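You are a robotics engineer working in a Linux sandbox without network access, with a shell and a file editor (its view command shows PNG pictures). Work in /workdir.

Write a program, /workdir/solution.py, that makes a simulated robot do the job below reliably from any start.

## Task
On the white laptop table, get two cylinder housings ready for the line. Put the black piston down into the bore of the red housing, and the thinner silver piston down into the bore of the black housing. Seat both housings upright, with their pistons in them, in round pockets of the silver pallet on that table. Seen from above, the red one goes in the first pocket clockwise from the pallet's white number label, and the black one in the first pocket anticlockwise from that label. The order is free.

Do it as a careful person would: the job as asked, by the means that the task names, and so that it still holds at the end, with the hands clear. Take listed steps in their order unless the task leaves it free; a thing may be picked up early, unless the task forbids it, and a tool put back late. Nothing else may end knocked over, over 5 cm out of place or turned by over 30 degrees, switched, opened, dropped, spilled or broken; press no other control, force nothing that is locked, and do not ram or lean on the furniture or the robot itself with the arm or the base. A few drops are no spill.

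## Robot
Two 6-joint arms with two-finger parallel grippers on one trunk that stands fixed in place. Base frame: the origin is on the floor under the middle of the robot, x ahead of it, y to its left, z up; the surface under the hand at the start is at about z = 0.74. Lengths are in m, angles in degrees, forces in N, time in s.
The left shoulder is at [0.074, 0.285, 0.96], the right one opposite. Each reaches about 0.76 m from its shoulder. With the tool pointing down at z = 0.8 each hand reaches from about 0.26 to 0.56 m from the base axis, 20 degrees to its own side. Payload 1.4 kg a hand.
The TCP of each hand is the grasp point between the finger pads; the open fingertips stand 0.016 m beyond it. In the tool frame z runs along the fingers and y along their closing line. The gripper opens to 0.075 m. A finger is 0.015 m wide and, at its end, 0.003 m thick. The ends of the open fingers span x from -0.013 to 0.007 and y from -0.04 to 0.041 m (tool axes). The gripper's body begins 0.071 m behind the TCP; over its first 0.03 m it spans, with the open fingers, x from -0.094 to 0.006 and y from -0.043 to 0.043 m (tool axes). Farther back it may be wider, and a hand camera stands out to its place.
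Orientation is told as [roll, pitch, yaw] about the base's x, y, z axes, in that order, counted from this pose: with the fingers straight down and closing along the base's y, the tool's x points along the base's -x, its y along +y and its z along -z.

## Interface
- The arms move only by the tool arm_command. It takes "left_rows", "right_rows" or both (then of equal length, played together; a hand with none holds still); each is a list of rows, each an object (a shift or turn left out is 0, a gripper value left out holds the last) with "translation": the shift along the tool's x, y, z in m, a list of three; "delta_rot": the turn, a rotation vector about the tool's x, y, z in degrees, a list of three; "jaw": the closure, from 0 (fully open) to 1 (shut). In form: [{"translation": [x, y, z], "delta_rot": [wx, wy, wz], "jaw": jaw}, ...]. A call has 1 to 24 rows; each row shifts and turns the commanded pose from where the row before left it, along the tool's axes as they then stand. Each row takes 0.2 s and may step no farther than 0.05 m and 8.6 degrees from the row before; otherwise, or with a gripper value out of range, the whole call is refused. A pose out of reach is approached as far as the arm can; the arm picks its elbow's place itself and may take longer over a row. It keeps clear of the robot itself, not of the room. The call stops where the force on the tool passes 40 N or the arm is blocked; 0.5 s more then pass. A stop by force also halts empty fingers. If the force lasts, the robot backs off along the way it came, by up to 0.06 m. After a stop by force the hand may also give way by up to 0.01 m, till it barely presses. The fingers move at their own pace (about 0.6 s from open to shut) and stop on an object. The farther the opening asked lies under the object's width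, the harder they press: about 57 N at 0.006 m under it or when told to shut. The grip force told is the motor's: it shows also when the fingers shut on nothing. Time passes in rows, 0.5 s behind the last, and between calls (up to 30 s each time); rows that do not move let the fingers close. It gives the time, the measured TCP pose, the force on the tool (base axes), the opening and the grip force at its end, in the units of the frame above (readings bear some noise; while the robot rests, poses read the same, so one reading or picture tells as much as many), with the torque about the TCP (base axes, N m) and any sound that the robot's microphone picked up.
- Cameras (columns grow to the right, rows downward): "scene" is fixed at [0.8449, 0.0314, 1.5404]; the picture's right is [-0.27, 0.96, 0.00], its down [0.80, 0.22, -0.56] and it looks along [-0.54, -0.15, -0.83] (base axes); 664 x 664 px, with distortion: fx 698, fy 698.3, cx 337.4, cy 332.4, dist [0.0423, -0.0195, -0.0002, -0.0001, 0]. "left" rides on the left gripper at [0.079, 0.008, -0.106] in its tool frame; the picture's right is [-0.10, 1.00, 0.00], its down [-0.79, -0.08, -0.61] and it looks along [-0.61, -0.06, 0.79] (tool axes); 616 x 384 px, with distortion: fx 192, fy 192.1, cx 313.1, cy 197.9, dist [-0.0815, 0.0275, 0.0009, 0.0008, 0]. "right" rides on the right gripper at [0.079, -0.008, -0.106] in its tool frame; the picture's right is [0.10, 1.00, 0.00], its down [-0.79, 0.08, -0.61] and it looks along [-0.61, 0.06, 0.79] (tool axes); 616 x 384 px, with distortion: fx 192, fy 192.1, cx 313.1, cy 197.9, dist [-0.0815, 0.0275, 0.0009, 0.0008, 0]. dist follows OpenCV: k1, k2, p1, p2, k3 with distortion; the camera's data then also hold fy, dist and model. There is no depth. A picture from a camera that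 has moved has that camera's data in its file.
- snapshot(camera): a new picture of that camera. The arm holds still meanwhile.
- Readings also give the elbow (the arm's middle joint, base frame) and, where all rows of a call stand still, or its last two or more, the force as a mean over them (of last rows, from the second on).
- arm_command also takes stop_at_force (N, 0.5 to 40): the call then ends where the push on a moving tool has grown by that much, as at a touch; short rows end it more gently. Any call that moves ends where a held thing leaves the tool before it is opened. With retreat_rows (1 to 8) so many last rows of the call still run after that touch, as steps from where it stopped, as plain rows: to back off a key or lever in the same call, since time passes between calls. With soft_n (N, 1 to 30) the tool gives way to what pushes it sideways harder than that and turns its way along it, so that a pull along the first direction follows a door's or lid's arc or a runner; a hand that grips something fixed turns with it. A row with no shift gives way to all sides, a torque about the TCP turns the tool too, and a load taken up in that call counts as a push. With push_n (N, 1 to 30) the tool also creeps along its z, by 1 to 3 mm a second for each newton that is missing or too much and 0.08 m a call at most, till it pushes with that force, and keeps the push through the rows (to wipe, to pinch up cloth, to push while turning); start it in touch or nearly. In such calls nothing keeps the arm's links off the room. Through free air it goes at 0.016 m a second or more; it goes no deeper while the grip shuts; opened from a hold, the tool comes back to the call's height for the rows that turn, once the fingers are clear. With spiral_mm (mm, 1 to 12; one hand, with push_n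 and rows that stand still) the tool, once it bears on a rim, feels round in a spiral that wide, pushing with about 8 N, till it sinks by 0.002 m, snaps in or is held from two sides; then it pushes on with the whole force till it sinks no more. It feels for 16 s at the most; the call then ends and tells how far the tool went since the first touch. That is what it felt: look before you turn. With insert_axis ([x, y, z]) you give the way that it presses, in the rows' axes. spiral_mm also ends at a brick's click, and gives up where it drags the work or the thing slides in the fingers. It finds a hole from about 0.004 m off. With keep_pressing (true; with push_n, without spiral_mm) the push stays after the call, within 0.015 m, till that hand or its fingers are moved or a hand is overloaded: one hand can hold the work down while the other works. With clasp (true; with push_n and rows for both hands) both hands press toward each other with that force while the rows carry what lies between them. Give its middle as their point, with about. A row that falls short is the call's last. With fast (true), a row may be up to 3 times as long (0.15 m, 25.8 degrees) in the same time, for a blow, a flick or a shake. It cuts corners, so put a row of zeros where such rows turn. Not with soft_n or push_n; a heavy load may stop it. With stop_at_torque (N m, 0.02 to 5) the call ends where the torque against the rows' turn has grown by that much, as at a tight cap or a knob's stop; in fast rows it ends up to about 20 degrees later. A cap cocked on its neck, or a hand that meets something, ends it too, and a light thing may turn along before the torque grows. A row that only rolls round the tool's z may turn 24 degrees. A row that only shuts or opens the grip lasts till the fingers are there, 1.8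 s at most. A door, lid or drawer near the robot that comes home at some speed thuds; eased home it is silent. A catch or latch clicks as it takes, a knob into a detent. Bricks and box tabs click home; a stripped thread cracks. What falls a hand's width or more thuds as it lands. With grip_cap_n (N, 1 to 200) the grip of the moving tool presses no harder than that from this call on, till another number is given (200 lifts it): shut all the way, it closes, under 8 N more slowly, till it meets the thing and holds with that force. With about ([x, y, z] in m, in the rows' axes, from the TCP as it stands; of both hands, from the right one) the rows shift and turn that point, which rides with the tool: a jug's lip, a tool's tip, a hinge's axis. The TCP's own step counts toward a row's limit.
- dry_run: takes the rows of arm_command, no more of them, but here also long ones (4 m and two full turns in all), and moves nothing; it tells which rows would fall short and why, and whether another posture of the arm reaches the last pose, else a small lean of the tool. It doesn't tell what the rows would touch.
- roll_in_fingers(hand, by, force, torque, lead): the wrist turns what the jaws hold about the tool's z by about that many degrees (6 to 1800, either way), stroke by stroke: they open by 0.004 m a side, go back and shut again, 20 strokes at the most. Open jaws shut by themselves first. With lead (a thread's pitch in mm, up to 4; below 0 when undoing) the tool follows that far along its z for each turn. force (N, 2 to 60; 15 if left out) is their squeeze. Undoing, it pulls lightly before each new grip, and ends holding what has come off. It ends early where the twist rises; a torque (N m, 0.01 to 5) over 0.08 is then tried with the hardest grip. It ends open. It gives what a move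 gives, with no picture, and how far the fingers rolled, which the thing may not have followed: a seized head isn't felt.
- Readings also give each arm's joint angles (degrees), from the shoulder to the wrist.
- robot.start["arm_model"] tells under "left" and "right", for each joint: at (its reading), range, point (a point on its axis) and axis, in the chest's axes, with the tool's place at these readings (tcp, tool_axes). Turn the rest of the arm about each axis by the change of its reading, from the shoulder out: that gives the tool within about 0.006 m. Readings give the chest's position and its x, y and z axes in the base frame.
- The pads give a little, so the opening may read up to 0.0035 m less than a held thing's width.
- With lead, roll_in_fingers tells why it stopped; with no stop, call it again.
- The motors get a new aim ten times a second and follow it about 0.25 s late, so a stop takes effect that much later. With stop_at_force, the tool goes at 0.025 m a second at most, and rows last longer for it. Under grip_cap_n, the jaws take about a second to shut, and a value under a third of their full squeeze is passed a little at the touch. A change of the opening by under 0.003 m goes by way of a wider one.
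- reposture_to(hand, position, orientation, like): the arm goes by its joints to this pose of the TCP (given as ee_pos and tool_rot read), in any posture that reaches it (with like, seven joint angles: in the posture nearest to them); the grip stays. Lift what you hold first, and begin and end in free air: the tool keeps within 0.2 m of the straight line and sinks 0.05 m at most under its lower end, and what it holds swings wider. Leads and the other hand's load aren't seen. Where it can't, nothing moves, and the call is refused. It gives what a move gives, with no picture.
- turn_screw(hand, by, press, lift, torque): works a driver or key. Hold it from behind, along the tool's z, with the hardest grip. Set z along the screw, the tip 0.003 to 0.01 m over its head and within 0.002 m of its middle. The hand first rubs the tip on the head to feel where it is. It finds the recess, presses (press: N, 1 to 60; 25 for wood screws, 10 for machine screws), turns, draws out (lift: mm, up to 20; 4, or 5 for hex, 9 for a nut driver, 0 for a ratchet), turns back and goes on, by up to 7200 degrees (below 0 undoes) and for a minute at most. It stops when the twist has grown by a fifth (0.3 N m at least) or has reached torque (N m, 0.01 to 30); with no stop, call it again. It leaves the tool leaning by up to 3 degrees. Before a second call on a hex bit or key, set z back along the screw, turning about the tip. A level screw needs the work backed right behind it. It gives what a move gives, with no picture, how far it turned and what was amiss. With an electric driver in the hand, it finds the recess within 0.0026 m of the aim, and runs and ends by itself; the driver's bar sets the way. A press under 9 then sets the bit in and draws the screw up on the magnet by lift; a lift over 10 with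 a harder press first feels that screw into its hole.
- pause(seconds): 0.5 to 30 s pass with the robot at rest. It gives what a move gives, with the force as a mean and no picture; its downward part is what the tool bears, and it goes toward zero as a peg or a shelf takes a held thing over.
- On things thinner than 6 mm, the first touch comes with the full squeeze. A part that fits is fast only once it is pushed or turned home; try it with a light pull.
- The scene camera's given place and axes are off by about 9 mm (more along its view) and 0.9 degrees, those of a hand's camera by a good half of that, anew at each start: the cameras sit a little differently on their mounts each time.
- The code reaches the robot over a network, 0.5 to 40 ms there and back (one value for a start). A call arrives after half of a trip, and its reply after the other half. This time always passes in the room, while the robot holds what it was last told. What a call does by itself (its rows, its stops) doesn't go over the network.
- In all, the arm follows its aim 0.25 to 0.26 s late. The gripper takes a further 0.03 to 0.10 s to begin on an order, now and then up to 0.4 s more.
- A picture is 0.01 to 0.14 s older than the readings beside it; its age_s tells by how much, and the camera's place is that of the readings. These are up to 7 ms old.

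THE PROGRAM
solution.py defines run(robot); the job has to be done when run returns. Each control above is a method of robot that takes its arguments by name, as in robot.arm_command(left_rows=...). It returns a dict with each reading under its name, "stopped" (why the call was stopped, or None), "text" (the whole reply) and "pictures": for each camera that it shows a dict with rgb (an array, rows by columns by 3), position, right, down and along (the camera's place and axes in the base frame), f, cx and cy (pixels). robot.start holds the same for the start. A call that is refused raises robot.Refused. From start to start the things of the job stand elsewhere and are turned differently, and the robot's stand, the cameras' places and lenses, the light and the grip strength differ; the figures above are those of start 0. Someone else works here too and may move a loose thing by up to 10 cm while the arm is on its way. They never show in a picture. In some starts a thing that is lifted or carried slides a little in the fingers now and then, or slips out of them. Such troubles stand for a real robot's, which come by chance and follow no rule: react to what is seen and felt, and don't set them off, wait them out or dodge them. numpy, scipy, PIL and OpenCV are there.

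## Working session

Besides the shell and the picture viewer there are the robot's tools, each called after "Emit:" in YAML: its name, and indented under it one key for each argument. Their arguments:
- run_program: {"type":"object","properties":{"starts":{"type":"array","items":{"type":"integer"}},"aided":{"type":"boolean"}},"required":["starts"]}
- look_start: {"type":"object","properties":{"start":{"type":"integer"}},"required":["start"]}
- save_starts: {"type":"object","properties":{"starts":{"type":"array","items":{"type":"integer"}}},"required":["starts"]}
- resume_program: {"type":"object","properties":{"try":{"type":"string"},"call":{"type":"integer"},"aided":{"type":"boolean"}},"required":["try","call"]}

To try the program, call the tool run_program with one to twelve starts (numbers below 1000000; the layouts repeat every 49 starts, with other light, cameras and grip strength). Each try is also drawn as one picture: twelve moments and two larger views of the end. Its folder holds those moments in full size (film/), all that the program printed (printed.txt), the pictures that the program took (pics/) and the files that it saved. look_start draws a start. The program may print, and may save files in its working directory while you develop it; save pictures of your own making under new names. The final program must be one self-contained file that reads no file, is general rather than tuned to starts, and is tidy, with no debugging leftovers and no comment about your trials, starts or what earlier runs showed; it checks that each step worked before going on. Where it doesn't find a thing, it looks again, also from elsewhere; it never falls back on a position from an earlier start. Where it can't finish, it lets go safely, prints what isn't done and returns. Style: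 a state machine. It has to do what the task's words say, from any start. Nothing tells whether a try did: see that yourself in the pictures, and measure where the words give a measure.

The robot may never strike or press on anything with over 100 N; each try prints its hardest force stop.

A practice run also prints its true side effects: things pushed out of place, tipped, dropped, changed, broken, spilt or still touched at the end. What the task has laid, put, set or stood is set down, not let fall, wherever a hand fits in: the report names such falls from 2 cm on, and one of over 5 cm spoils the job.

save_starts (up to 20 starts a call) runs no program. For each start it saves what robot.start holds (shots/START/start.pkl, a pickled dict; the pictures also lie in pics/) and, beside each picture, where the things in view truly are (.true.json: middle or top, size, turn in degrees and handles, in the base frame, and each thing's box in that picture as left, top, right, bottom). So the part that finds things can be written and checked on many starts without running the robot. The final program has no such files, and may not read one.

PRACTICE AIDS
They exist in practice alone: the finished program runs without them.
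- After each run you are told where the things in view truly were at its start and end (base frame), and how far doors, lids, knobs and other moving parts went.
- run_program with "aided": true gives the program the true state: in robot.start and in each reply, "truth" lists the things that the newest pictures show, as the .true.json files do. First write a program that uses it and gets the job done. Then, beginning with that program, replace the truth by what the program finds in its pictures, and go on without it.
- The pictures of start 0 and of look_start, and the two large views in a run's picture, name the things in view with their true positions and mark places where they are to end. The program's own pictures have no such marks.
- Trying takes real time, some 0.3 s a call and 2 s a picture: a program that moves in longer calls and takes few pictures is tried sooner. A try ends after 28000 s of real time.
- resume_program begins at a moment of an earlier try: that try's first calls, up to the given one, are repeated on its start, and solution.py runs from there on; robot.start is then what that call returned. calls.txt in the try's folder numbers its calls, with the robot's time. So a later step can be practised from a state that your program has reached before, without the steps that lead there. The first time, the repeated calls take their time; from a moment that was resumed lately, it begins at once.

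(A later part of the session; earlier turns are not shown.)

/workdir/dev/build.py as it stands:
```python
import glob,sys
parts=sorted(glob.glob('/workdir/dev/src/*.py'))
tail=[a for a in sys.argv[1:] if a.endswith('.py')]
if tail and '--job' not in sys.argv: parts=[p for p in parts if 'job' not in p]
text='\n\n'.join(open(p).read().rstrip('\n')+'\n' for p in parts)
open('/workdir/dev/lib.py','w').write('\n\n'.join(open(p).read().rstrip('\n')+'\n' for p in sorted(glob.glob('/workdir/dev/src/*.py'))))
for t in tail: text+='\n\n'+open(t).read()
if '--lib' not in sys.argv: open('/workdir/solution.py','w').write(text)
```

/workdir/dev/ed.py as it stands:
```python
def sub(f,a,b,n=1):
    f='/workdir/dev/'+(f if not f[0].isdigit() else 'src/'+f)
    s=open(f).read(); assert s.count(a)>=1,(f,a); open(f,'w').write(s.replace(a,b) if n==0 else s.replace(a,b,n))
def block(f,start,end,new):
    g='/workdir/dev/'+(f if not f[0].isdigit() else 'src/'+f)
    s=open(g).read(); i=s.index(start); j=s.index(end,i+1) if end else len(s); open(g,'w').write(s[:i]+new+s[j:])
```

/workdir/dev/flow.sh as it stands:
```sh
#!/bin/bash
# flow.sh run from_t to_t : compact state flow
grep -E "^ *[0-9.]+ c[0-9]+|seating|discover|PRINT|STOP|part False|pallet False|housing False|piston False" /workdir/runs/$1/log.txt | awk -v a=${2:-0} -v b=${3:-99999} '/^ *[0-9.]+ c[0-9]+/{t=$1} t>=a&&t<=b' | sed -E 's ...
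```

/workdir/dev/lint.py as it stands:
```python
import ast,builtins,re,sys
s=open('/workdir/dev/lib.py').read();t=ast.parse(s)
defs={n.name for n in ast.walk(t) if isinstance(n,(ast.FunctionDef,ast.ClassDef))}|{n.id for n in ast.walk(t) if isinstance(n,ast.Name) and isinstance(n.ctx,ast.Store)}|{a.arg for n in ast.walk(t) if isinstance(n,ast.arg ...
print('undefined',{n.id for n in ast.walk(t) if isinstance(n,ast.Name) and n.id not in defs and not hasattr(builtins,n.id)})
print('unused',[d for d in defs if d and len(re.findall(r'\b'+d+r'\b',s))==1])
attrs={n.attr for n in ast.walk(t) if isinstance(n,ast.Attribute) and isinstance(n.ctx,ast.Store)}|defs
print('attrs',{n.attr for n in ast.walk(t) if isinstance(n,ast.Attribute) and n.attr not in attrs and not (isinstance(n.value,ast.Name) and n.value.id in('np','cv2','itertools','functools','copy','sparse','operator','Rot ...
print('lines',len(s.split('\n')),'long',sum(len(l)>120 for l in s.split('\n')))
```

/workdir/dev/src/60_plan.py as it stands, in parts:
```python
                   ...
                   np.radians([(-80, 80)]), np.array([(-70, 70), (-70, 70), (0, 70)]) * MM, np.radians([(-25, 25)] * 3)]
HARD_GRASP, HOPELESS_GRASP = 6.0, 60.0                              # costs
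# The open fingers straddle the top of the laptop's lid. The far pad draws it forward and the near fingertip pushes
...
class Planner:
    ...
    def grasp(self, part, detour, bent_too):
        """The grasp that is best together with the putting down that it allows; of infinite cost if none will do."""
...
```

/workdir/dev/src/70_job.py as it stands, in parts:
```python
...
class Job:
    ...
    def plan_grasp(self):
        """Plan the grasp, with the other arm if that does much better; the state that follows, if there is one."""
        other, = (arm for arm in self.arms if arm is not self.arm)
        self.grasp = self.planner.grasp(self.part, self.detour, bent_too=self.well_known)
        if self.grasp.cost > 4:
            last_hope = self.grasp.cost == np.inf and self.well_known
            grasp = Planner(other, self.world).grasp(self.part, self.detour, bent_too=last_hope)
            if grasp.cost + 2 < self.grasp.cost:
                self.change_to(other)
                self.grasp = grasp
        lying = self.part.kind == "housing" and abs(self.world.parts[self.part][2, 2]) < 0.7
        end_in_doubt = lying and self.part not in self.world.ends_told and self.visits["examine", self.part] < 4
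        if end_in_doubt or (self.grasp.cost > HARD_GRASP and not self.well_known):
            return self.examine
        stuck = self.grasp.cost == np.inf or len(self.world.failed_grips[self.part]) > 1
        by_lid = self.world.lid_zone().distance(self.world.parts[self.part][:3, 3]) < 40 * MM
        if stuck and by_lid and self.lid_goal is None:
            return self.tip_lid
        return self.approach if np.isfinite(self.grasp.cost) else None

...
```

```bash
cd /workdir/dev; cat > /tmp/e.py <<'EOF'
from ed import *
sub('60_plan.py',"HARD_GRASP, HOPELESS_GRASP = 6.0, 60.0                              # costs","HARD_GRASP, RISKY_GRASP, HOPELESS_GRASP = 6.0, 20.0, 60.0           # costs")
sub('70_job.py',"stuck = self.grasp.cost == np.inf or","stuck = self.grasp.cost > RISKY_GRASP or")
EOF
PYTHONPATH=.:$PYTHONPATH python /tmp/e.py; python build.py dbg.py --job; python lint.py | grep -v attrs; ./flow.sh 031_start152 0 160| cut -c1-1500; echo; ./flow.sh 031_start47 0 200 | cut -c1-1500
```

```text
undefined set()
unused ['__str__']
lines 2375 long 0
0 survey None r|disc True [559.6 -320.5 740. ] 0|disc True [486.7 -131.8 746. ] 18|disc True [556.9 -403.8 740. ] 0|disc True [686. -158.4 740. ] 0|disc no|8 choose None r|8 calibrate bh r|50 choose bh r|50 approach bh r|62 grip bh r|65 lift bh r|67 carry bh r|70 align bh r|74 land bh r|77 slide bh r|85 inspect bh r|seating 0.84 TRUE [0. 0. 12.] t0|88 choose bh r|88 approach rh r|102 grip rh r|105 lift rh r|107 carry rh r|113 align rh r|119 land rh r|121 slide rh r|127 inspect rh r|seating 0.75 TRUE [1. 1. 12.] t0|130 choose rh r|130 search sp r|disc no|139 search sp r|disc no|151 search sp r|disc no|

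0 survey None r|disc True [634.3 -158.3 740. ] 0|disc True [465.5 -100.6 740. ] 0|disc True [480. -344.7 740. ] 0|disc True [621. -74.6 740. ] 0|disc True [487.1 93.1 740. ] 0|7 choose None r|7 calibrate rh r|47 choose rh r|47 approach rh r|60 grip rh r|63 lift rh r|66 carry rh r|71 align rh r|81 land rh r|83 slide rh r|90 inspect rh r|seating 0.65 TRUE [0. 1. 12.] t0|91 choose rh r|91 approach bh r|105 grip bh r|108 lift bh r|110 carry bh r|113 align bh r|121 land bh r|123 slide bh r|132 inspect bh r|seating -0.58 TRUE [0. 0. 15.] t6|seating -0.53 TRUE [0. 0. 15.] t6|PRINT the bh is not seated|138 choose bh r|138 approach bh r|152 grip bh r|158 lift bh r|160 carry bh r|162 align bh r|168 land bh r|169 slide bh r|179 inspect bh r|seating 0.42 TRUE [0. 0. 12.] t0|181 choose bh r|181 approach bp r|197 grip bp r|200 lift bp r|
```

Emit:
run_program:
  starts: [171,172,173,174,175,176,177,178,179,180,181,182]
  aided: true

```text
start 171: the program ran to its end; ended at 295 s after 177 calls; force stops 0; side effects: none; picture: runs/032_start171/film.png
truly, at the start (base frame, m): large piston middle [0.741, -0.13, 0.752], turned -40.0 degrees; housing red top [0.561, -0.257, 0.743], turned -174.0 degrees; small piston middle [0.535, -0.322, 0.752], turned -43.0 degrees; housing black top [0.605, -0.325, 0.743], turned -173.0 degrees; large-bore housing middle [0.561, -0.257, 0.752], turned 176.0 degrees; fourth pocket of pallet 04 top [0.399, -0.168, 0.777], turned -43.0 degrees; small-bore housing middle [0.605, -0.325, 0.752], turned -79.0 degrees; second pocket of pallet 04 top [0.475, -0.087, 0.777], turned -43.0 degrees; carrier pallet middle [0.412, -0.104, 0.76], turned -43.0 degrees; network plug tab middle [0.379, -0.285, 0.765], turned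 to -0.0 degrees (shut 0.0, open 18.0); network plug middle [0.379, -0.285, 0.754], turned -137.0 degrees; laptop middle [0.263, -0.448, 0.752], turned -137.0 degrees; laptop lid middle [0.394, -0.588, 0.869], turned to 125.1 degrees (shut 0.0, open 135.0); network lead middle [0.549, -0.116, 0.745]; large-bore housing middle [0.552, -0.41, 0.752], turned 135.0 degrees
truly, at the end (base frame, m): large piston middle [0.399, -0.168, 0.792], turned 0.0 degrees; housing red top [0.399, -0.169, 0.78], turned -147.0 degrees; small piston middle [0.475, -0.086, 0.792], turned -21.0 degrees; housing black top [0.475, -0.086, 0.78], turned 166.0 degrees; large-bore housing middle [0.399, -0.169, 0.789], turned -157.0 degrees; fourth pocket of pallet 04 top [0.399, -0.168, 0.777], turned -43.0 degrees; small-bore housing middle [0.475, -0.086, 0.789], turned -100.0 degrees; second pocket of pallet 04 top [0.475, -0.086, 0.777], turned -43.0 degrees; laptop lid middle [0.394, -0.588, 0.869], turned to 125.1 degrees (shut 0.0, open 135.0); laptop middle [0.263, -0.448, 0.752], turned -137.0 degrees; network plug tab middle [0.379, -0.285, 0.765], turned to -0.0 degrees (shut 0.0, open 18.0); network plug middle [0.379, -0.285, 0.754], turned -137.0 degrees
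truly, parts that move: network plug tab turns from 0 (shut) to 18 (open) degrees: -0 at the start, -0 to -0 on the way, -0 at the end; laptop lid turns from 0 (shut) to 135 (open) degrees: 125.1 at the start, 125.1 to 125.1 on the way, 125.1 at the end; air pressure knob turns from 0 (shut) to 240 (open) degrees: 180 at the start, 180 to 180 on the way, 180 at the end
the black housing is not seated
Done: both housings are in their pockets, each with its piston.

start 172: the program ran to its end; ended at 276 s after 155 calls; force stops 0; side effects: none; picture: runs/032_start172/film.png
truly, at the start (base frame, m): large piston middle [0.664, -0.152, 0.752], turned -84.0 degrees; housing red top [0.479, -0.208, 0.743], turned 139.0 degrees; small piston middle [0.404, -0.255, 0.752], turned 148.0 degrees; housing black top [0.339, -0.114, 0.743], turned -135.0 degrees; large-bore housing middle [0.479, -0.208, 0.752], turned 129.0 degrees; fourth pocket of pallet 04 top [0.378, -0.01, 0.777], turned -27.0 degrees; small-bore housing middle [0.339, -0.114, 0.752], turned -41.0 degrees; second pocket of pallet 04 top [0.429, 0.089, 0.777], turned -27.0 degrees; network plug tab middle [0.308, -0.215, 0.765], turned to -0.0 degrees (shut 0.0, open 18.0); network plug middle [0.309, -0.214, 0.754], turned -137.0 degrees; carrier pallet middle [0.373, 0.055, 0.76], turned -27.0 degrees; laptop middle [0.192, -0.378, 0.752], turned -137.0 degrees; laptop lid middle [0.323, -0.518, 0.869], turned to 125.1 degrees (shut 0.0, open 135.0); large-bore housing middle [0.481, -0.339, 0.752], turned 135.0 degrees; network lead middle [0.479, -0.046, 0.745]; charging lead middle [0.334, -0.618, 0.745]
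truly, at the end (base frame, m): large piston middle [0.378, -0.011, 0.792], turned -58.0 degrees; housing red top [0.377, -0.01, 0.78], turned 168.0 degrees; small piston middle [0.427, 0.088, 0.792], turned -150.0 degrees; housing black top [0.428, 0.088, 0.78], turned -121.0 degrees; large-bore housing middle [0.377, -0.01, 0.789], turned 158.0 degrees; fourth pocket of pallet 04 top [0.378, -0.01, 0.777], turned -27.0 degrees; small-bore housing middle [0.428, 0.088, 0.789], turned -27.0 degrees; second pocket of pallet 04 top [0.429, 0.089, 0.777], turned -27.0 degrees; laptop lid middle [0.323, -0.518, 0.869], turned to 125.1 degrees (shut 0.0, open 135.0); laptop middle [0.192, -0.378, 0.752], turned -137.0 degrees; network plug middle [0.309, -0.214, 0.754], turned -137.0 degrees; charging lead middle [0.334, -0.618, 0.745]; large-bore housing middle [0.481, -0.339, 0.752], turned 135.0 degrees
truly, parts that move: network plug tab turns from 0 (shut) to 18 (open) degrees: -0 at the start, -0 to -0 on the way, -0 at the end; laptop lid turns from 0 (shut) to 135 (open) degrees: 125.1 at the start, 125.1 to 125.1 on the way, 125.1 at the end; air pressure knob turns from 0 (shut) to 240 (open) degrees: 180 at the start, 180 to 180 on the way, 180 at the end
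Done: both housings are in their pockets, each with its piston.

start 173: the program ran to its end; ended at 265 s after 142 calls; force stops 0; side effects: none; picture: runs/032_start173/film.png
truly, at the start (base frame, m): large piston middle [0.552, -0.148, 0.752], turned -54.0 degrees; housing red top [0.501, -0.161, 0.743], turned 58.0 degrees; small piston middle [0.542, -0.261, 0.752], turned 71.0 degrees; housing black top [0.464, -0.105, 0.743], turned -106.0 degrees; large-bore housing middle [0.501, -0.161, 0.752], turned 48.0 degrees; fourth pocket of pallet 04 top [0.366, 0.121, 0.777], turned 130.0 degrees; small-bore housing middle [0.464, -0.105, 0.752], turned -12.0 degrees; second pocket of pallet 04 top [0.281, 0.05, 0.777], turned 130.0 degrees; network plug tab middle [0.308, -0.215, 0.765], turned to -0.0 degrees (shut 0.0, open 18.0); carrier pallet middle [0.345, 0.059, 0.76], turned 130.0 degrees; network plug middle [0.309, -0.214, 0.754], turned -137.0 degrees; network lead middle [0.479, -0.046, 0.745]; large-bore housing middle [0.481, -0.339, 0.752], turned 135.0 degrees; laptop middle [0.192, -0.378, 0.752], turned -137.0 degrees; laptop lid middle [0.323, -0.518, 0.869], turned to 125.1 degrees (shut 0.0, open 135.0); air pressure knob middle [0.751, 0.126, 0.943], turned to 180.0 degrees (shut 0.0, open 240.0)
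truly, at the end (base frame, m): large piston middle [0.365, 0.12, 0.792], turned -17.0 degrees; housing red top [0.366, 0.121, 0.78], turned 95.0 degrees; small piston middle [0.28, 0.051, 0.792], turned 123.0 degrees; housing black top [0.28, 0.051, 0.78], turned -92.0 degrees; large-bore housing middle [0.366, 0.121, 0.789], turned 85.0 degrees; fourth pocket of pallet 04 top [0.366, 0.121, 0.777], turned 130.0 degrees; small-bore housing middle [0.28, 0.051, 0.789], turned 2.0 degrees; second pocket of pallet 04 top [0.281, 0.05, 0.777], turned 130.0 degrees; laptop lid middle [0.323, -0.518, 0.869], turned to 125.1 degrees (shut 0.0, open 135.0); laptop middle [0.192, -0.378, 0.752], turned -137.0 degrees; network plug tab middle [0.308, -0.215, 0.765], turned to -0.0 degrees (shut 0.0, open 18.0); network plug middle [0.309, -0.214, 0.754], turned -137.0 degrees; large-bore housing middle [0.481, -0.339, 0.752], turned 135.0 degrees
truly, parts that move: network plug tab turns from 0 (shut) to 18 (open) degrees: -0 at the start, -0 to -0 on the way, -0 at the end; laptop lid turns from 0 (shut) to 135 (open) degrees: 125.1 at the start, 125.1 to 125.1 on the way, 125.1 at the end; air pressure knob turns from 0 (shut) to 240 (open) degrees: 180 at the start, 180 to 180 on the way, 180 at the end
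Done: both housings are in their pockets, each with its piston.

start 174: the program ran to its end; ended at 259 s after 150 calls; force stops 0; side effects: none; picture: runs/032_start174/film.png
truly, at the start (base frame, m): large piston middle [0.515, -0.281, 0.752], turned -127.0 degrees; housing red top [0.641, -0.309, 0.743], turned -128.0 degrees; small piston middle [0.535, -0.358, 0.752], turned -173.0 degrees; housing black top [0.434, -0.255, 0.743], turned -35.0 degrees; large-bore housing middle [0.641, -0.309, 0.752], turned -138.0 degrees; fourth pocket of pallet 04 top [0.352, -0.128, 0.777], turned -67.0 degrees; small-bore housing middle [0.434, -0.255, 0.752], turned 59.0 degrees; second pocket of pallet 04 top [0.454, -0.084, 0.777], turned -67.0 degrees; carrier pallet middle [0.39, -0.074, 0.76], turned -67.0 degrees; network plug tab middle [0.344, -0.321, 0.765], turned to -0.0 degrees (shut 0.0, open 18.0); network plug middle [0.344, -0.32, 0.754], turned -137.0 degrees; laptop middle [0.228, -0.484, 0.752], turned -137.0 degrees; laptop lid middle [0.358, -0.624, 0.869], turned to 125.1 degrees (shut 0.0, open 135.0); network lead middle [0.514, -0.152, 0.745]; large-bore housing middle [0.516, -0.445, 0.752], turned 135.0 degrees
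truly, at the end (base frame, m): large piston middle [0.35, -0.128, 0.792], turned -102.0 degrees; housing red top [0.351, -0.128, 0.78], turned -99.0 degrees; small piston middle [0.453, -0.084, 0.792], turned -137.0 degrees; housing black top [0.453, -0.084, 0.78], turned 18.0 degrees; large-bore housing middle [0.351, -0.128, 0.789], turned -109.0 degrees; fourth pocket of pallet 04 top [0.352, -0.128, 0.777], turned -67.0 degrees; small-bore housing middle [0.453, -0.084, 0.789], turned 112.0 degrees; second pocket of pallet 04 top [0.454, -0.084, 0.777], turned -67.0 degrees; laptop lid middle [0.358, -0.624, 0.869], turned to 125.2 degrees (shut 0.0, open 135.0); laptop middle [0.228, -0.484, 0.752], turned -137.0 degrees; network plug tab middle [0.344, -0.321, 0.765], turned to -0.0 degrees (shut 0.0, open 18.0); network plug middle [0.344, -0.32, 0.754], turned -137.0 degrees; large-bore housing middle [0.516, -0.445, 0.752], turned 135.0 degrees
truly, parts that move: network plug tab turns from 0 (shut) to 18 (open) degrees: -0 at the start, -0 to -0 on the way, -0 at the end; laptop lid turns from 0 (shut) to 135 (open) degrees: 125.1 at the start, 125.1 to 125.2 on the way, 125.2 at the end; air pressure knob turns from 0 (shut) to 240 (open) degrees: 180 at the start, 180 to 180 on the way, 180 at the end
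Done: both housings are in their pockets, each with its piston.

start 175: the program ran to its end; ended at 246 s after 137 calls; force stops 0; side effects: none; picture: runs/032_start175/film.png
truly, at the start (base frame, m): large piston middle [0.635, -0.201, 0.752], turned 33.0 degrees; housing red top [0.556, -0.25, 0.743], turned -147.0 degrees; small piston middle [0.525, -0.293, 0.752], turned -1.0 degrees; housing black top [0.524, -0.148, 0.743], turned 153.0 degrees; large-bore housing middle [0.556, -0.25, 0.752], turned -157.0 degrees; fourth pocket of pallet 04 top [0.353, 0.017, 0.777], turned -125.0 degrees; small-bore housing middle [0.524, -0.148, 0.752], turned -113.0 degrees; second pocket of pallet 04 top [0.443, -0.048, 0.777], turned -125.0 degrees; network plug tab middle [0.344, -0.25, 0.765], turned to -0.0 degrees (shut 0.0, open 18.0); network plug middle [0.344, -0.25, 0.754], turned -137.0 degrees; carrier pallet middle [0.418, 0.012, 0.76], turned -125.0 degrees; laptop middle [0.228, -0.413, 0.752], turned -137.0 degrees; large-bore housing middle [0.516, -0.375, 0.752], turned 135.0 degrees; laptop lid middle [0.358, -0.553, 0.869], turned to 125.1 degrees (shut 0.0, open 135.0); network lead middle [0.514, -0.081, 0.745]
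truly, at the end (base frame, m): large piston middle [0.352, 0.017, 0.792], turned 73.0 degrees; housing red top [0.352, 0.016, 0.78], turned -107.0 degrees; small piston middle [0.443, -0.048, 0.792], turned 33.0 degrees; housing black top [0.443, -0.048, 0.78], turned 169.0 degrees; large-bore housing middle [0.352, 0.016, 0.789], turned -117.0 degrees; fourth pocket of pallet 04 top [0.353, 0.017, 0.777], turned -125.0 degrees; small-bore housing middle [0.443, -0.048, 0.789], turned -97.0 degrees; second pocket of pallet 04 top [0.443, -0.047, 0.777], turned -125.0 degrees; laptop lid middle [0.358, -0.553, 0.869], turned to 125.1 degrees (shut 0.0, open 135.0); laptop middle [0.228, -0.413, 0.752], turned -137.0 degrees; network plug tab middle [0.344, -0.25, 0.765], turned to -0.0 degrees (shut 0.0, open 18.0); network plug middle [0.344, -0.25, 0.754], turned -137.0 degrees
truly, parts that move: network plug tab turns from 0 (shut) to 18 (open) degrees: -0 at the start, -0 to -0 on the way, -0 at the end; laptop lid turns from 0 (shut) to 135 (open) degrees: 125.1 at the start, 125.1 to 125.1 on the way, 125.1 at the end; air pressure knob turns from 0 (shut) to 240 (open) degrees: 180 at the start, 180 to 180 on the way, 180 at the end
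Done: both housings are in their pockets, each with its piston.

start 176: the program ran to its end; ended at 303 s after 183 calls; force stops 0; side effects: none; picture: runs/032_start176/film.png
truly, at the start (base frame, m): large piston middle [0.683, -0.202, 0.752], turned -72.0 degrees; housing red top [0.675, -0.276, 0.743], turned 120.0 degrees; small piston middle [0.547, -0.356, 0.752], turned -124.0 degrees; housing black top [0.61, -0.344, 0.743], turned 53.0 degrees; large-bore housing middle [0.675, -0.276, 0.752], turned 110.0 degrees; fourth pocket of pallet 04 top [0.449, -0.05, 0.777], turned -34.0 degrees; small-bore housing middle [0.61, -0.344, 0.752], turned 147.0 degrees; second pocket of pallet 04 top [0.512, 0.042, 0.777], turned -34.0 degrees; laptop lid middle [0.394, -0.588, 0.869], turned to 125.1 degrees (shut 0.0, open 135.0); network plug tab middle [0.379, -0.285, 0.765], turned to -0.0 degrees (shut 0.0, open 18.0); laptop middle [0.263, -0.448, 0.752], turned -137.0 degrees; network plug middle [0.379, -0.285, 0.754], turned -137.0 degrees; carrier pallet middle [0.453, 0.016, 0.76], turned -34.0 degrees; large-bore housing middle [0.552, -0.41, 0.752], turned 135.0 degrees; charging lead middle [0.405, -0.689, 0.745]; network lead middle [0.549, -0.116, 0.745]
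truly, at the end (base frame, m): large piston middle [0.449, -0.051, 0.792], turned -48.0 degrees; housing red top [0.448, -0.05, 0.78], turned 150.0 degrees; small piston middle [0.511, 0.042, 0.792], turned -71.0 degrees; housing black top [0.511, 0.042, 0.78], turned 102.0 degrees; large-bore housing middle [0.448, -0.05, 0.789], turned 140.0 degrees; fourth pocket of pallet 04 top [0.449, -0.05, 0.777], turned -34.0 degrees; small-bore housing middle [0.511, 0.042, 0.789], turned -164.0 degrees; second pocket of pallet 04 top [0.512, 0.042, 0.777], turned -34.0 degrees; laptop lid middle [0.394, -0.588, 0.869], turned to 125.1 degrees (shut 0.0, open 135.0); laptop middle [0.263, -0.448, 0.752], turned -137.0 degrees; network plug tab middle [0.379, -0.285, 0.765], turned to -0.0 degrees (shut 0.0, open 18.0); network plug middle [0.379, -0.285, 0.754], turned -137.0 degrees
truly, parts that move: laptop lid turns from 0 (shut) to 135 (open) degrees: 125.1 at the start, 125.1 to 125.1 on the way, 125.1 at the end; network plug tab turns from 0 (shut) to 18 (open) degrees: -0 at the start, -0 to -0 on the way, -0 at the end; air pressure knob turns from 0 (shut) to 240 (open) degrees: 180 at the start, 180 to 180 on the way, 180 at the end
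Done: both housings are in their pockets, each with its piston.

start 177: the program ran to its end; ended at 271 s after 145 calls; force stops 0; side effects: none; picture: runs/032_start177/film.png
truly, at the start (base frame, m): large piston middle [0.659, -0.168, 0.752], turned -75.0 degrees; housing red top [0.62, -0.207, 0.743], turned 36.0 degrees; small piston middle [0.592, -0.265, 0.752], turned 42.0 degrees; housing black top [0.525, -0.175, 0.743], turned -82.0 degrees; large-bore housing middle [0.62, -0.207, 0.752], turned 26.0 degrees; fourth pocket of pallet 04 top [0.481, 0.034, 0.777], turned 8.0 degrees; small-bore housing middle [0.525, -0.175, 0.752], turned 12.0 degrees; second pocket of pallet 04 top [0.466, 0.144, 0.777], turned 8.0 degrees; network plug tab middle [0.379, -0.215, 0.765], turned to -0.0 degrees (shut 0.0, open 18.0); network plug middle [0.379, -0.214, 0.754], turned -137.0 degrees; carrier pallet middle [0.44, 0.085, 0.76], turned 8.0 degrees; laptop middle [0.263, -0.378, 0.752], turned -137.0 degrees; laptop lid middle [0.394, -0.518, 0.869], turned to 125.1 degrees (shut 0.0, open 135.0); network lead middle [0.549, -0.046, 0.745]; large-bore housing middle [0.552, -0.339, 0.752], turned 135.0 degrees
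truly, at the end (base frame, m): large piston middle [0.481, 0.036, 0.792], turned -51.0 degrees; housing red top [0.481, 0.036, 0.78], turned 66.0 degrees; small piston middle [0.47, 0.146, 0.792], turned 107.0 degrees; housing black top [0.469, 0.146, 0.78], turned -24.0 degrees; large-bore housing middle [0.481, 0.036, 0.789], turned 56.0 degrees; fourth pocket of pallet 04 top [0.482, 0.036, 0.777], turned 7.0 degrees; small-bore housing middle [0.469, 0.146, 0.789], turned 70.0 degrees; second pocket of pallet 04 top [0.469, 0.147, 0.777], turned 7.0 degrees; laptop lid middle [0.394, -0.518, 0.869], turned to 125.1 degrees (shut 0.0, open 135.0); laptop middle [0.263, -0.378, 0.752], turned -137.0 degrees; network plug tab middle [0.379, -0.215, 0.765], turned to -0.0 degrees (shut 0.0, open 18.0); network plug middle [0.379, -0.214, 0.754], turned -137.0 degrees
truly, parts that move: network plug tab turns from 0 (shut) to 18 (open) degrees: -0 at the start, -0 to -0 on the way, -0 at the end; laptop lid turns from 0 (shut) to 135 (open) degrees: 125.1 at the start, 125.1 to 125.1 on the way, 125.1 at the end; air pressure knob turns from 0 (shut) to 240 (open) degrees: 180 at the start, 180 to 180 on the way, 180 at the end
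Done: both housings are in their pockets, each with its piston.

start 178: the program ran to its end; ended at 414 s after 220 calls; force stops 0; side effects: none; picture: runs/032_start178/film.png
truly, at the start (base frame, m): large piston middle [0.772, -0.161, 0.752], turned -14.0 degrees; housing red top [0.632, -0.321, 0.743], turned -161.0 degrees; small piston middle [0.506, -0.322, 0.752], turned 141.0 degrees; housing black top [0.497, -0.149, 0.755], turned -28.0 degrees; large-bore housing middle [0.632, -0.321, 0.752], turned -171.0 degrees; fourth pocket of pallet 04 top [0.463, -0.03, 0.777], turned -43.0 degrees; small-bore housing middle [0.493, -0.148, 0.764], turned 68.0 degrees; second pocket of pallet 04 top [0.539, 0.051, 0.777], turned -43.0 degrees; network plug tab middle [0.379, -0.285, 0.765], turned to -0.0 degrees (shut 0.0, open 18.0); network plug middle [0.379, -0.285, 0.754], turned -137.0 degrees; laptop middle [0.263, -0.448, 0.752], turned -137.0 degrees; carrier pallet middle [0.477, 0.034, 0.76], turned -43.0 degrees; large-bore housing middle [0.552, -0.41, 0.752], turned 135.0 degrees; network lead middle [0.551, -0.12, 0.746]; laptop lid middle [0.394, -0.588, 0.869], turned to 125.2 degrees (shut 0.0, open 135.0)
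truly, at the end (base frame, m): large piston middle [0.508, -0.005, 0.792], turned -70.0 degrees; housing red top [0.508, -0.004, 0.78], turned -119.0 degrees; small piston middle [0.559, 0.095, 0.792], turned -125.0 degrees; housing black top [0.559, 0.095, 0.78], turned -43.0 degrees; large-bore housing middle [0.508, -0.004, 0.789], turned -129.0 degrees; fourth pocket of pallet 04 top [0.508, -0.004, 0.777], turned -28.0 degrees; small-bore housing middle [0.559, 0.095, 0.789], turned 51.0 degrees; second pocket of pallet 04 top [0.56, 0.095, 0.777], turned -28.0 degrees; laptop lid middle [0.394, -0.589, 0.868], turned to 125.3 degrees (shut 0.0, open 135.0); laptop middle [0.263, -0.448, 0.752], turned -137.0 degrees; network plug tab middle [0.379, -0.285, 0.765], turned to -0.0 degrees (shut 0.0, open 18.0); network plug middle [0.379, -0.285, 0.754], turned -137.0 degrees
truly, parts that move: network plug tab turns from 0 (shut) to 18 (open) degrees: -0 at the start, -0 to -0 on the way, -0 at the end; laptop lid turns from 0 (shut) to 135 (open) degrees: 125.2 at the start, 125.2 to 125.3 on the way, 125.3 at the end; air pressure knob turns from 0 (shut) to 240 (open) degrees: 180 at the start, 180 to 180 on the way, 180 at the end
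Done: both housings are in their pockets, each with its piston.

start 179: the program ran to its end; ended at 268 s after 153 calls; force stops 0; side effects: none; picture: runs/032_start179/film.png
truly, at the start (base frame, m): large piston middle [0.59, -0.287, 0.752], turned 138.0 degrees; housing red top [0.637, -0.334, 0.743], turned 41.0 degrees; small piston middle [0.56, -0.315, 0.752], turned 117.0 degrees; housing black top [0.517, -0.204, 0.743], turned -115.0 degrees; large-bore housing middle [0.637, -0.334, 0.752], turned 31.0 degrees; fourth pocket of pallet 04 top [0.305, -0.136, 0.777], turned -50.0 degrees; small-bore housing middle [0.517, -0.204, 0.752], turned -21.0 degrees; second pocket of pallet 04 top [0.39, -0.064, 0.777], turned -50.0 degrees; carrier pallet middle [0.326, -0.074, 0.76], turned -50.0 degrees; laptop middle [0.298, -0.413, 0.752], turned -137.0 degrees; network plug tab middle [0.414, -0.25, 0.765], turned to -0.0 degrees (shut 0.0, open 18.0); network plug middle [0.415, -0.25, 0.754], turned -137.0 degrees; laptop lid middle [0.429, -0.553, 0.869], turned to 125.1 degrees (shut 0.0, open 135.0); charging plug middle [0.306, -0.597, 0.752], turned -137.0 degrees; network lead middle [0.585, -0.081, 0.745]; large-bore housing middle [0.587, -0.375, 0.752], turned 135.0 degrees
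truly, at the end (base frame, m): large piston middle [0.305, -0.136, 0.792], turned -166.0 degrees; housing red top [0.305, -0.136, 0.78], turned 73.0 degrees; small piston middle [0.389, -0.064, 0.792], turned 141.0 degrees; housing black top [0.389, -0.064, 0.78], turned -90.0 degrees; large-bore housing middle [0.305, -0.136, 0.789], turned 63.0 degrees; fourth pocket of pallet 04 top [0.305, -0.136, 0.777], turned -50.0 degrees; small-bore housing middle [0.389, -0.064, 0.789], turned 4.0 degrees; second pocket of pallet 04 top [0.39, -0.064, 0.777], turned -50.0 degrees; laptop lid middle [0.429, -0.553, 0.869], turned to 125.1 degrees (shut 0.0, open 135.0); laptop middle [0.298, -0.413, 0.752], turned -137.0 degrees; charging plug middle [0.306, -0.597, 0.752], turned -137.0 degrees; network plug tab middle [0.414, -0.25, 0.765], turned to -0.0 degrees (shut 0.0, open 18.0); network plug middle [0.415, -0.25, 0.754], turned -137.0 degrees
truly, parts that move: network plug tab turns from 0 (shut) to 18 (open) degrees: -0 at the start, -0 to -0 on the way, -0 at the end; laptop lid turns from 0 (shut) to 135 (open) degrees: 125.1 at the start, 125.1 to 125.1 on the way, 125.1 at the end
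Done: both housings are in their pockets, each with its piston.

start 180: the program ran to its end; ended at 288 s after 170 calls; force stops 0; side effects: none; picture: runs/032_start180/film.png
truly, at the start (base frame, m): large piston middle [0.653, -0.081, 0.752], turned -10.0 degrees; housing red top [0.548, -0.145, 0.743], turned 95.0 degrees; small piston middle [0.542, -0.251, 0.752], turned 101.0 degrees; housing black top [0.421, -0.148, 0.743], turned -50.0 degrees; large-bore housing middle [0.548, -0.145, 0.752], turned 85.0 degrees; fourth pocket of pallet 04 top [0.301, 0.03, 0.776], turned -45.0 degrees; small-bore housing middle [0.421, -0.148, 0.752], turned 44.0 degrees; second pocket of pallet 04 top [0.379, 0.109, 0.776], turned -45.0 degrees; network plug tab middle [0.308, -0.215, 0.765], turned to -0.0 degrees (shut 0.0, open 18.0); network plug middle [0.309, -0.214, 0.754], turned -137.0 degrees; laptop middle [0.192, -0.378, 0.752], turned -137.0 degrees; large-bore housing middle [0.481, -0.339, 0.752], turned 135.0 degrees; laptop lid middle [0.323, -0.518, 0.869], turned to 125.1 degrees (shut 0.0, open 135.0); network lead middle [0.479, -0.046, 0.745]; carrier pallet middle [0.317, 0.093, 0.757], turned -45.0 degrees
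truly, at the end (base frame, m): large piston middle [0.299, 0.03, 0.791], turned 43.0 degrees; housing red top [0.3, 0.03, 0.779], turned 134.0 degrees; small piston middle [0.379, 0.109, 0.791], turned 134.0 degrees; housing black top [0.379, 0.108, 0.779], turned -25.0 degrees; large-bore housing middle [0.299, 0.03, 0.788], turned 124.0 degrees; fourth pocket of pallet 04 top [0.301, 0.03, 0.776], turned -45.0 degrees; small-bore housing middle [0.379, 0.109, 0.788], turned 69.0 degrees; second pocket of pallet 04 top [0.379, 0.109, 0.776], turned -45.0 degrees; laptop lid middle [0.323, -0.518, 0.869], turned to 125.1 degrees (shut 0.0, open 135.0); laptop middle [0.192, -0.378, 0.752], turned -137.0 degrees; network plug tab middle [0.308, -0.215, 0.765], turned to -0.0 degrees (shut 0.0, open 18.0); network plug middle [0.309, -0.214, 0.754], turned -137.0 degrees; large-bore housing middle [0.481, -0.339, 0.752], turned 135.0 degrees
truly, parts that move: network plug tab turns from 0 (shut) to 18 (open) degrees: -0 at the start, -0 to -0 on the way, -0 at the end; laptop lid turns from 0 (shut) to 135 (open) degrees: 125.1 at the start, 125.1 to 125.1 on the way, 125.1 at the end; air pressure knob turns from 0 (shut) to 240 (open) degrees: 180 at the start, 180 to 180 on the way, 180 at the end
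Done: both housings are in their pockets, each with its piston.

start 181: the program ran to its end; ended at 263 s after 140 calls; force stops 0; side effects: none; picture: runs/032_start181/film.png
truly, at the start (base frame, m): large piston middle [0.529, -0.356, 0.752], turned -107.0 degrees; housing red top [0.602, -0.32, 0.743], turned -18.0 degrees; small piston middle [0.506, -0.296, 0.752], turned -155.0 degrees; housing black top [0.415, -0.243, 0.743], turned 51.0 degrees; large-bore housing middle [0.602, -0.32, 0.752], turned -28.0 degrees; fourth pocket of pallet 04 top [0.41, 0.073, 0.777], turned 126.0 degrees; small-bore housing middle [0.415, -0.243, 0.753], turned 145.0 degrees; second pocket of pallet 04 top [0.32, 0.008, 0.777], turned 126.0 degrees; carrier pallet middle [0.385, 0.013, 0.76], turned 126.0 degrees; network plug tab middle [0.344, -0.321, 0.765], turned to -0.0 degrees (shut 0.0, open 18.0); network plug middle [0.344, -0.32, 0.754], turned -137.0 degrees; laptop middle [0.228, -0.484, 0.752], turned -137.0 degrees; laptop lid middle [0.358, -0.624, 0.869], turned to 125.1 degrees (shut 0.0, open 135.0); large-bore housing middle [0.516, -0.445, 0.752], turned 135.0 degrees; network lead middle [0.514, -0.152, 0.746]
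truly, at the end (base frame, m): large piston middle [0.409, 0.073, 0.792], turned -49.0 degrees; housing red top [0.409, 0.073, 0.78], turned 33.0 degrees; small piston middle [0.32, 0.007, 0.792], turned -94.0 degrees; housing black top [0.32, 0.007, 0.78], turned 134.0 degrees; large-bore housing middle [0.409, 0.073, 0.789], turned 23.0 degrees; fourth pocket of pallet 04 top [0.41, 0.073, 0.777], turned 126.0 degrees; small-bore housing middle [0.32, 0.007, 0.789], turned -132.0 degrees; second pocket of pallet 04 top [0.32, 0.008, 0.777], turned 126.0 degrees; laptop lid middle [0.358, -0.624, 0.868], turned to 125.2 degrees (shut 0.0, open 135.0); network plug tab middle [0.344, -0.321, 0.765], turned to -0.0 degrees (shut 0.0, open 18.0); laptop middle [0.228, -0.484, 0.752], turned -137.0 degrees; network plug middle [0.344, -0.321, 0.754], turned -137.0 degrees; large-bore housing middle [0.516, -0.445, 0.752], turned 135.0 degrees
truly, parts that move: network plug tab turns from 0 (shut) to 18 (open) degrees: -0 at the start, -0 to -0 on the way, -0 at the end; laptop lid turns from 0 (shut) to 135 (open) degrees: 125.1 at the start, 125.1 to 125.2 on the way, 125.2 at the end; air pressure knob turns from 0 (shut) to 240 (open) degrees: 180 at the start, 180 to 180 on the way, 180 at the end
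Done: both housings are in their pockets, each with its piston.

start 182: the program ran to its end; ended at 248 s after 137 calls; force stops 0; side effects: none; picture: runs/032_start182/film.png
truly, at the start (base frame, m): large piston middle [0.612, -0.346, 0.752], turned -111.0 degrees; housing red top [0.557, -0.273, 0.743], turned -88.0 degrees; small piston middle [0.52, -0.32, 0.752], turned 149.0 degrees; housing black top [0.468, -0.226, 0.743], turned -126.0 degrees; large-bore housing middle [0.557, -0.273, 0.752], turned -98.0 degrees; fourth pocket of pallet 04 top [0.393, 0.02, 0.777], turned 174.0 degrees; small-bore housing middle [0.468, -0.226, 0.752], turned -32.0 degrees; second pocket of pallet 04 top [0.382, -0.091, 0.777], turned 174.0 degrees; laptop middle [0.263, -0.448, 0.752], turned -137.0 degrees; network plug tab middle [0.379, -0.285, 0.765], turned to -0.0 degrees (shut 0.0, open 18.0); network plug middle [0.379, -0.285, 0.754], turned -137.0 degrees; laptop lid middle [0.394, -0.588, 0.869], turned to 125.1 degrees (shut 0.0, open 135.0); carrier pallet middle [0.421, -0.04, 0.76], turned 174.0 degrees; large-bore housing middle [0.552, -0.41, 0.752], turned 135.0 degrees; network lead middle [0.549, -0.116, 0.745]
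truly, at the end (base frame, m): large piston middle [0.392, 0.019, 0.792], turned -64.0 degrees; housing red top [0.393, 0.019, 0.78], turned -49.0 degrees; small piston middle [0.381, -0.09, 0.792], turned -175.0 degrees; housing black top [0.381, -0.091, 0.78], turned -89.0 degrees; large-bore housing middle [0.393, 0.019, 0.789], turned -59.0 degrees; fourth pocket of pallet 04 top [0.394, 0.02, 0.777], turned 174.0 degrees; small-bore housing middle [0.381, -0.091, 0.789], turned 5.0 degrees; second pocket of pallet 04 top [0.382, -0.091, 0.777], turned 174.0 degrees; laptop lid middle [0.394, -0.588, 0.869], turned to 125.2 degrees (shut 0.0, open 135.0); laptop middle [0.263, -0.448, 0.752], turned -137.0 degrees; network plug tab middle [0.379, -0.285, 0.765], turned to -0.0 degrees (shut 0.0, open 18.0); network plug middle [0.379, -0.285, 0.754], turned -137.0 degrees
truly, parts that move: network plug tab turns from 0 (shut) to 18 (open) degrees: -0 at the start, -0 to -0 on the way, -0 at the end; laptop lid turns from 0 (shut) to 135 (open) degrees: 125.1 at the start, 125.1 to 125.2 on the way, 125.2 at the end; air pressure knob turns from 0 (shut) to 240 (open) degrees: 180 at the start, 180 to 180 on the way, 180 at the end
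Done: both housings are in their pockets, each with its piston.
```

```bash
cd /workdir/dev; python build.py --lib; ./flow.sh 032_start178 | cut -c1-2500; cat mv.py; python mv.py 032_start178
```

```text
0 survey None r|disc True [626.6 -319.4 740. ] 0|disc True [487.4 -146.6 746.2] 18|disc True [547.8 -408.3 740. ] 0|disc True [765.5 -159.3 740. ] 0|disc True [500.4 -320.4 740. ] 0|7 choose None r|7 calibrate bh r|63 choose bh r|63 approach bh r|93 grip bh r|96 lift bh r|98 carry bh r|102 align bh r|110 land bh r|113 slide bh r|119 inspect bh r|seating 0.89 TRUE [1. 1. 12.] t0|121 choose bh r|121 approach rh r|138 grip rh r|141 lift rh r|143 carry rh r|148 align rh r|159 land rh r|161 slide rh r|168 inspect rh r|seating 0.55 TRUE [0. 0. 12.] t0|170 choose rh r|170 approach sp r|190 grip sp r|193 lift sp r|195 carry sp r|200 align sp r|203 land sp r|206 slide sp r|213 inspect sp r|seating 0.90 TRUE [1. 1. 12.] t0|214 choose sp r|214 examine bp r|222 choose bp r|222 approach bp r|263 grip bp r|266 lift bp r|268 carry bp r|272 align bp r|286 land bp r|288 slide bp r|295 align bp r|299 carry bp r|300 align bp r|311 land bp r|313 slide bp r|320 align bp r|325 carry bp r|326 align bp r|336 land bp r|338 slide bp r|345 put_aside bp r|354 choose bp r|354 approach bp r|364 grip bp r|367 lift bp r|369 carry bp r|372 align bp r|374 carry bp r|376 align bp r|386 land bp r|387 slide bp r|395 inspect bp r|seating 0.64 TRUE [0. 0. 12.] t0|397 choose bp r|397 inspect sp r|seating 0.95 TRUE [-1. 0. 12.] t0|401 choose sp r|401 finish None r|PRINT Done: both hs are in their pockets, each with its p.|
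from viz import *
import glob
n=0
for f in sorted(glob.glob('/workdir/runs/0[12]*/log.pkl')):
    r=f.split('/')[3];L=[l for l in looks(r) if l.get('truth')]
    if not L or 'state' not in L[0]: continue
    n+=1
    for p in PARTS:
        first=None
        for l in L:
            if l.get('part')==str(p) and l['state'] in('lift','align'): break
            t=true_part(l,p)
            if not t or t['centre'][2]>.8: continue
            c=np.array(t['centre'])
            if first is None: first=c
            elif length(c-first)>.025 and p!=SILVER_HOUSING:
                s=np.array([.06,-.3]);print(r,p,l['state'],l['part'],first[:2],(c-first)[:2],f'd{length(c-first):.3f} r {length(first[:2]-s):.3f}->{length(c[:2]-s):.3f}');break
print(n)
017_start24 black housing approach black housing [ 0.6  -0.33] [0.05 0.08] d0.094 r 0.546->0.593
017_start36 red housing approach red housing [ 0.62 -0.28] [0.05 0.04] d0.061 r 0.564->0.615
017_start44 black piston approach silver piston [ 0.55 -0.27] [0.06 0.06] d0.086 r 0.495->0.562
017_start48 black piston approach black piston [ 0.72 -0.1 ] [-0.01 -0.04] d0.043 r 0.692->0.675
018_start17 silver piston approach silver piston [ 0.48 -0.42] [ 0.07 -0.06] d0.091 r 0.434->0.518
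018_start43 red housing approach red housing [ 0.59 -0.29] [-0.06 -0.  ] d0.057 r 0.530->0.473
018_start47 silver piston examine silver piston [ 0.44 -0.42] [-0.06 -0.04] d0.076 r 0.395->0.354
018_start8 red housing approach red housing [ 0.58 -0.28] [0.02 0.09] d0.092 r 0.520->0.551
020_start17 silver piston approach silver piston [ 0.48 -0.42] [ 0.07 -0.07] d0.097 r 0.434->0.520
020_start7 red housing approach red housing [ 0.71 -0.18] [0.04 0.06] d0.068 r 0.657->0.705
021_start11 silver piston approach silver piston [ 0.52 -0.23] [-0.04 -0.07] d0.082 r 0.465->0.416
021_start22 red housing approach red housing [ 0.51 -0.32] [0.06 0.  ] d0.056 r 0.453->0.509
021_start23 red housing approach red housing [ 0.55 -0.23] [0.06 0.04] d0.066 r 0.497->0.559
022_start25 black piston approach black piston [ 0.66 -0.15] [0.03 0.06] d0.067 r 0.622->0.668
022_start27 red housing approach red housing [ 0.64 -0.31] [-0.05 -0.01] d0.052 r 0.581->0.530
022_start34 red housing approach red housing [ 0.6  -0.32] [-0.03 -0.05] d0.062 r 0.542->0.515
023_start17 silver piston approach silver piston [ 0.48 -0.42] [-0.03 -0.05] d0.059 r 0.434->0.417
023_start29 red housing approach black housing [ 0.68 -0.28] [-0.05  0.06] d0.079 r 0.615->0.575
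023_start40 red housing approach red housing [ 0.64 -0.14] [-0.03 -0.06] d0.072 r 0.599->0.553
023_start42 black housing approach black housing [ 0.59 -0.29] [0.02 0.05] d0.054 r 0.528->0.549
023_start46 silver piston approach silver piston [ 0.52 -0.48] [ 0.06 -0.04] d0.073 r 0.493->0.564
024_start16 silver piston approach silver piston [ 0.5  -0.33] [-0.02 -0.08] d0.081 r 0.441->0.436
026_start11 silver piston examine silver piston [ 0.52 -0.23] [ 0.01 -0.03] d0.029 r 0.465->0.470
026_start16 silver piston examine silver piston [ 0.5  -0.33] [0.01 0.03] d0.031 r 0.441->0.452
027_start147 black piston approach black piston [ 0.65 -0.23] [-0.03  0.08] d0.087 r 0.598->0.585
027_start152 black piston approach black piston [ 0.68 -0.17] [-0.03 -0.04] d0.051 r 0.638->0.601
027_start153 silver piston approach silver piston [ 0.43 -0.38] [0.08 0.05] d0.096 r 0.382->0.456
027_start156 red housing approach red housing [ 0.59 -0.29] [0.   0.05] d0.051 r 0.528->0.534
027_start157 black piston approach black piston [ 0.68 -0.22] [0.03 0.06] d0.071 r 0.624->0.667
028_start164 silver piston approach silver piston [ 0.48 -0.42] [-0.05 -0.08] d0.094 r 0.434->0.421
028_start170 silver piston approach silver piston [ 0.47 -0.34] [0.06 0.  ] d0.063 r 0.413->0.476
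112
```

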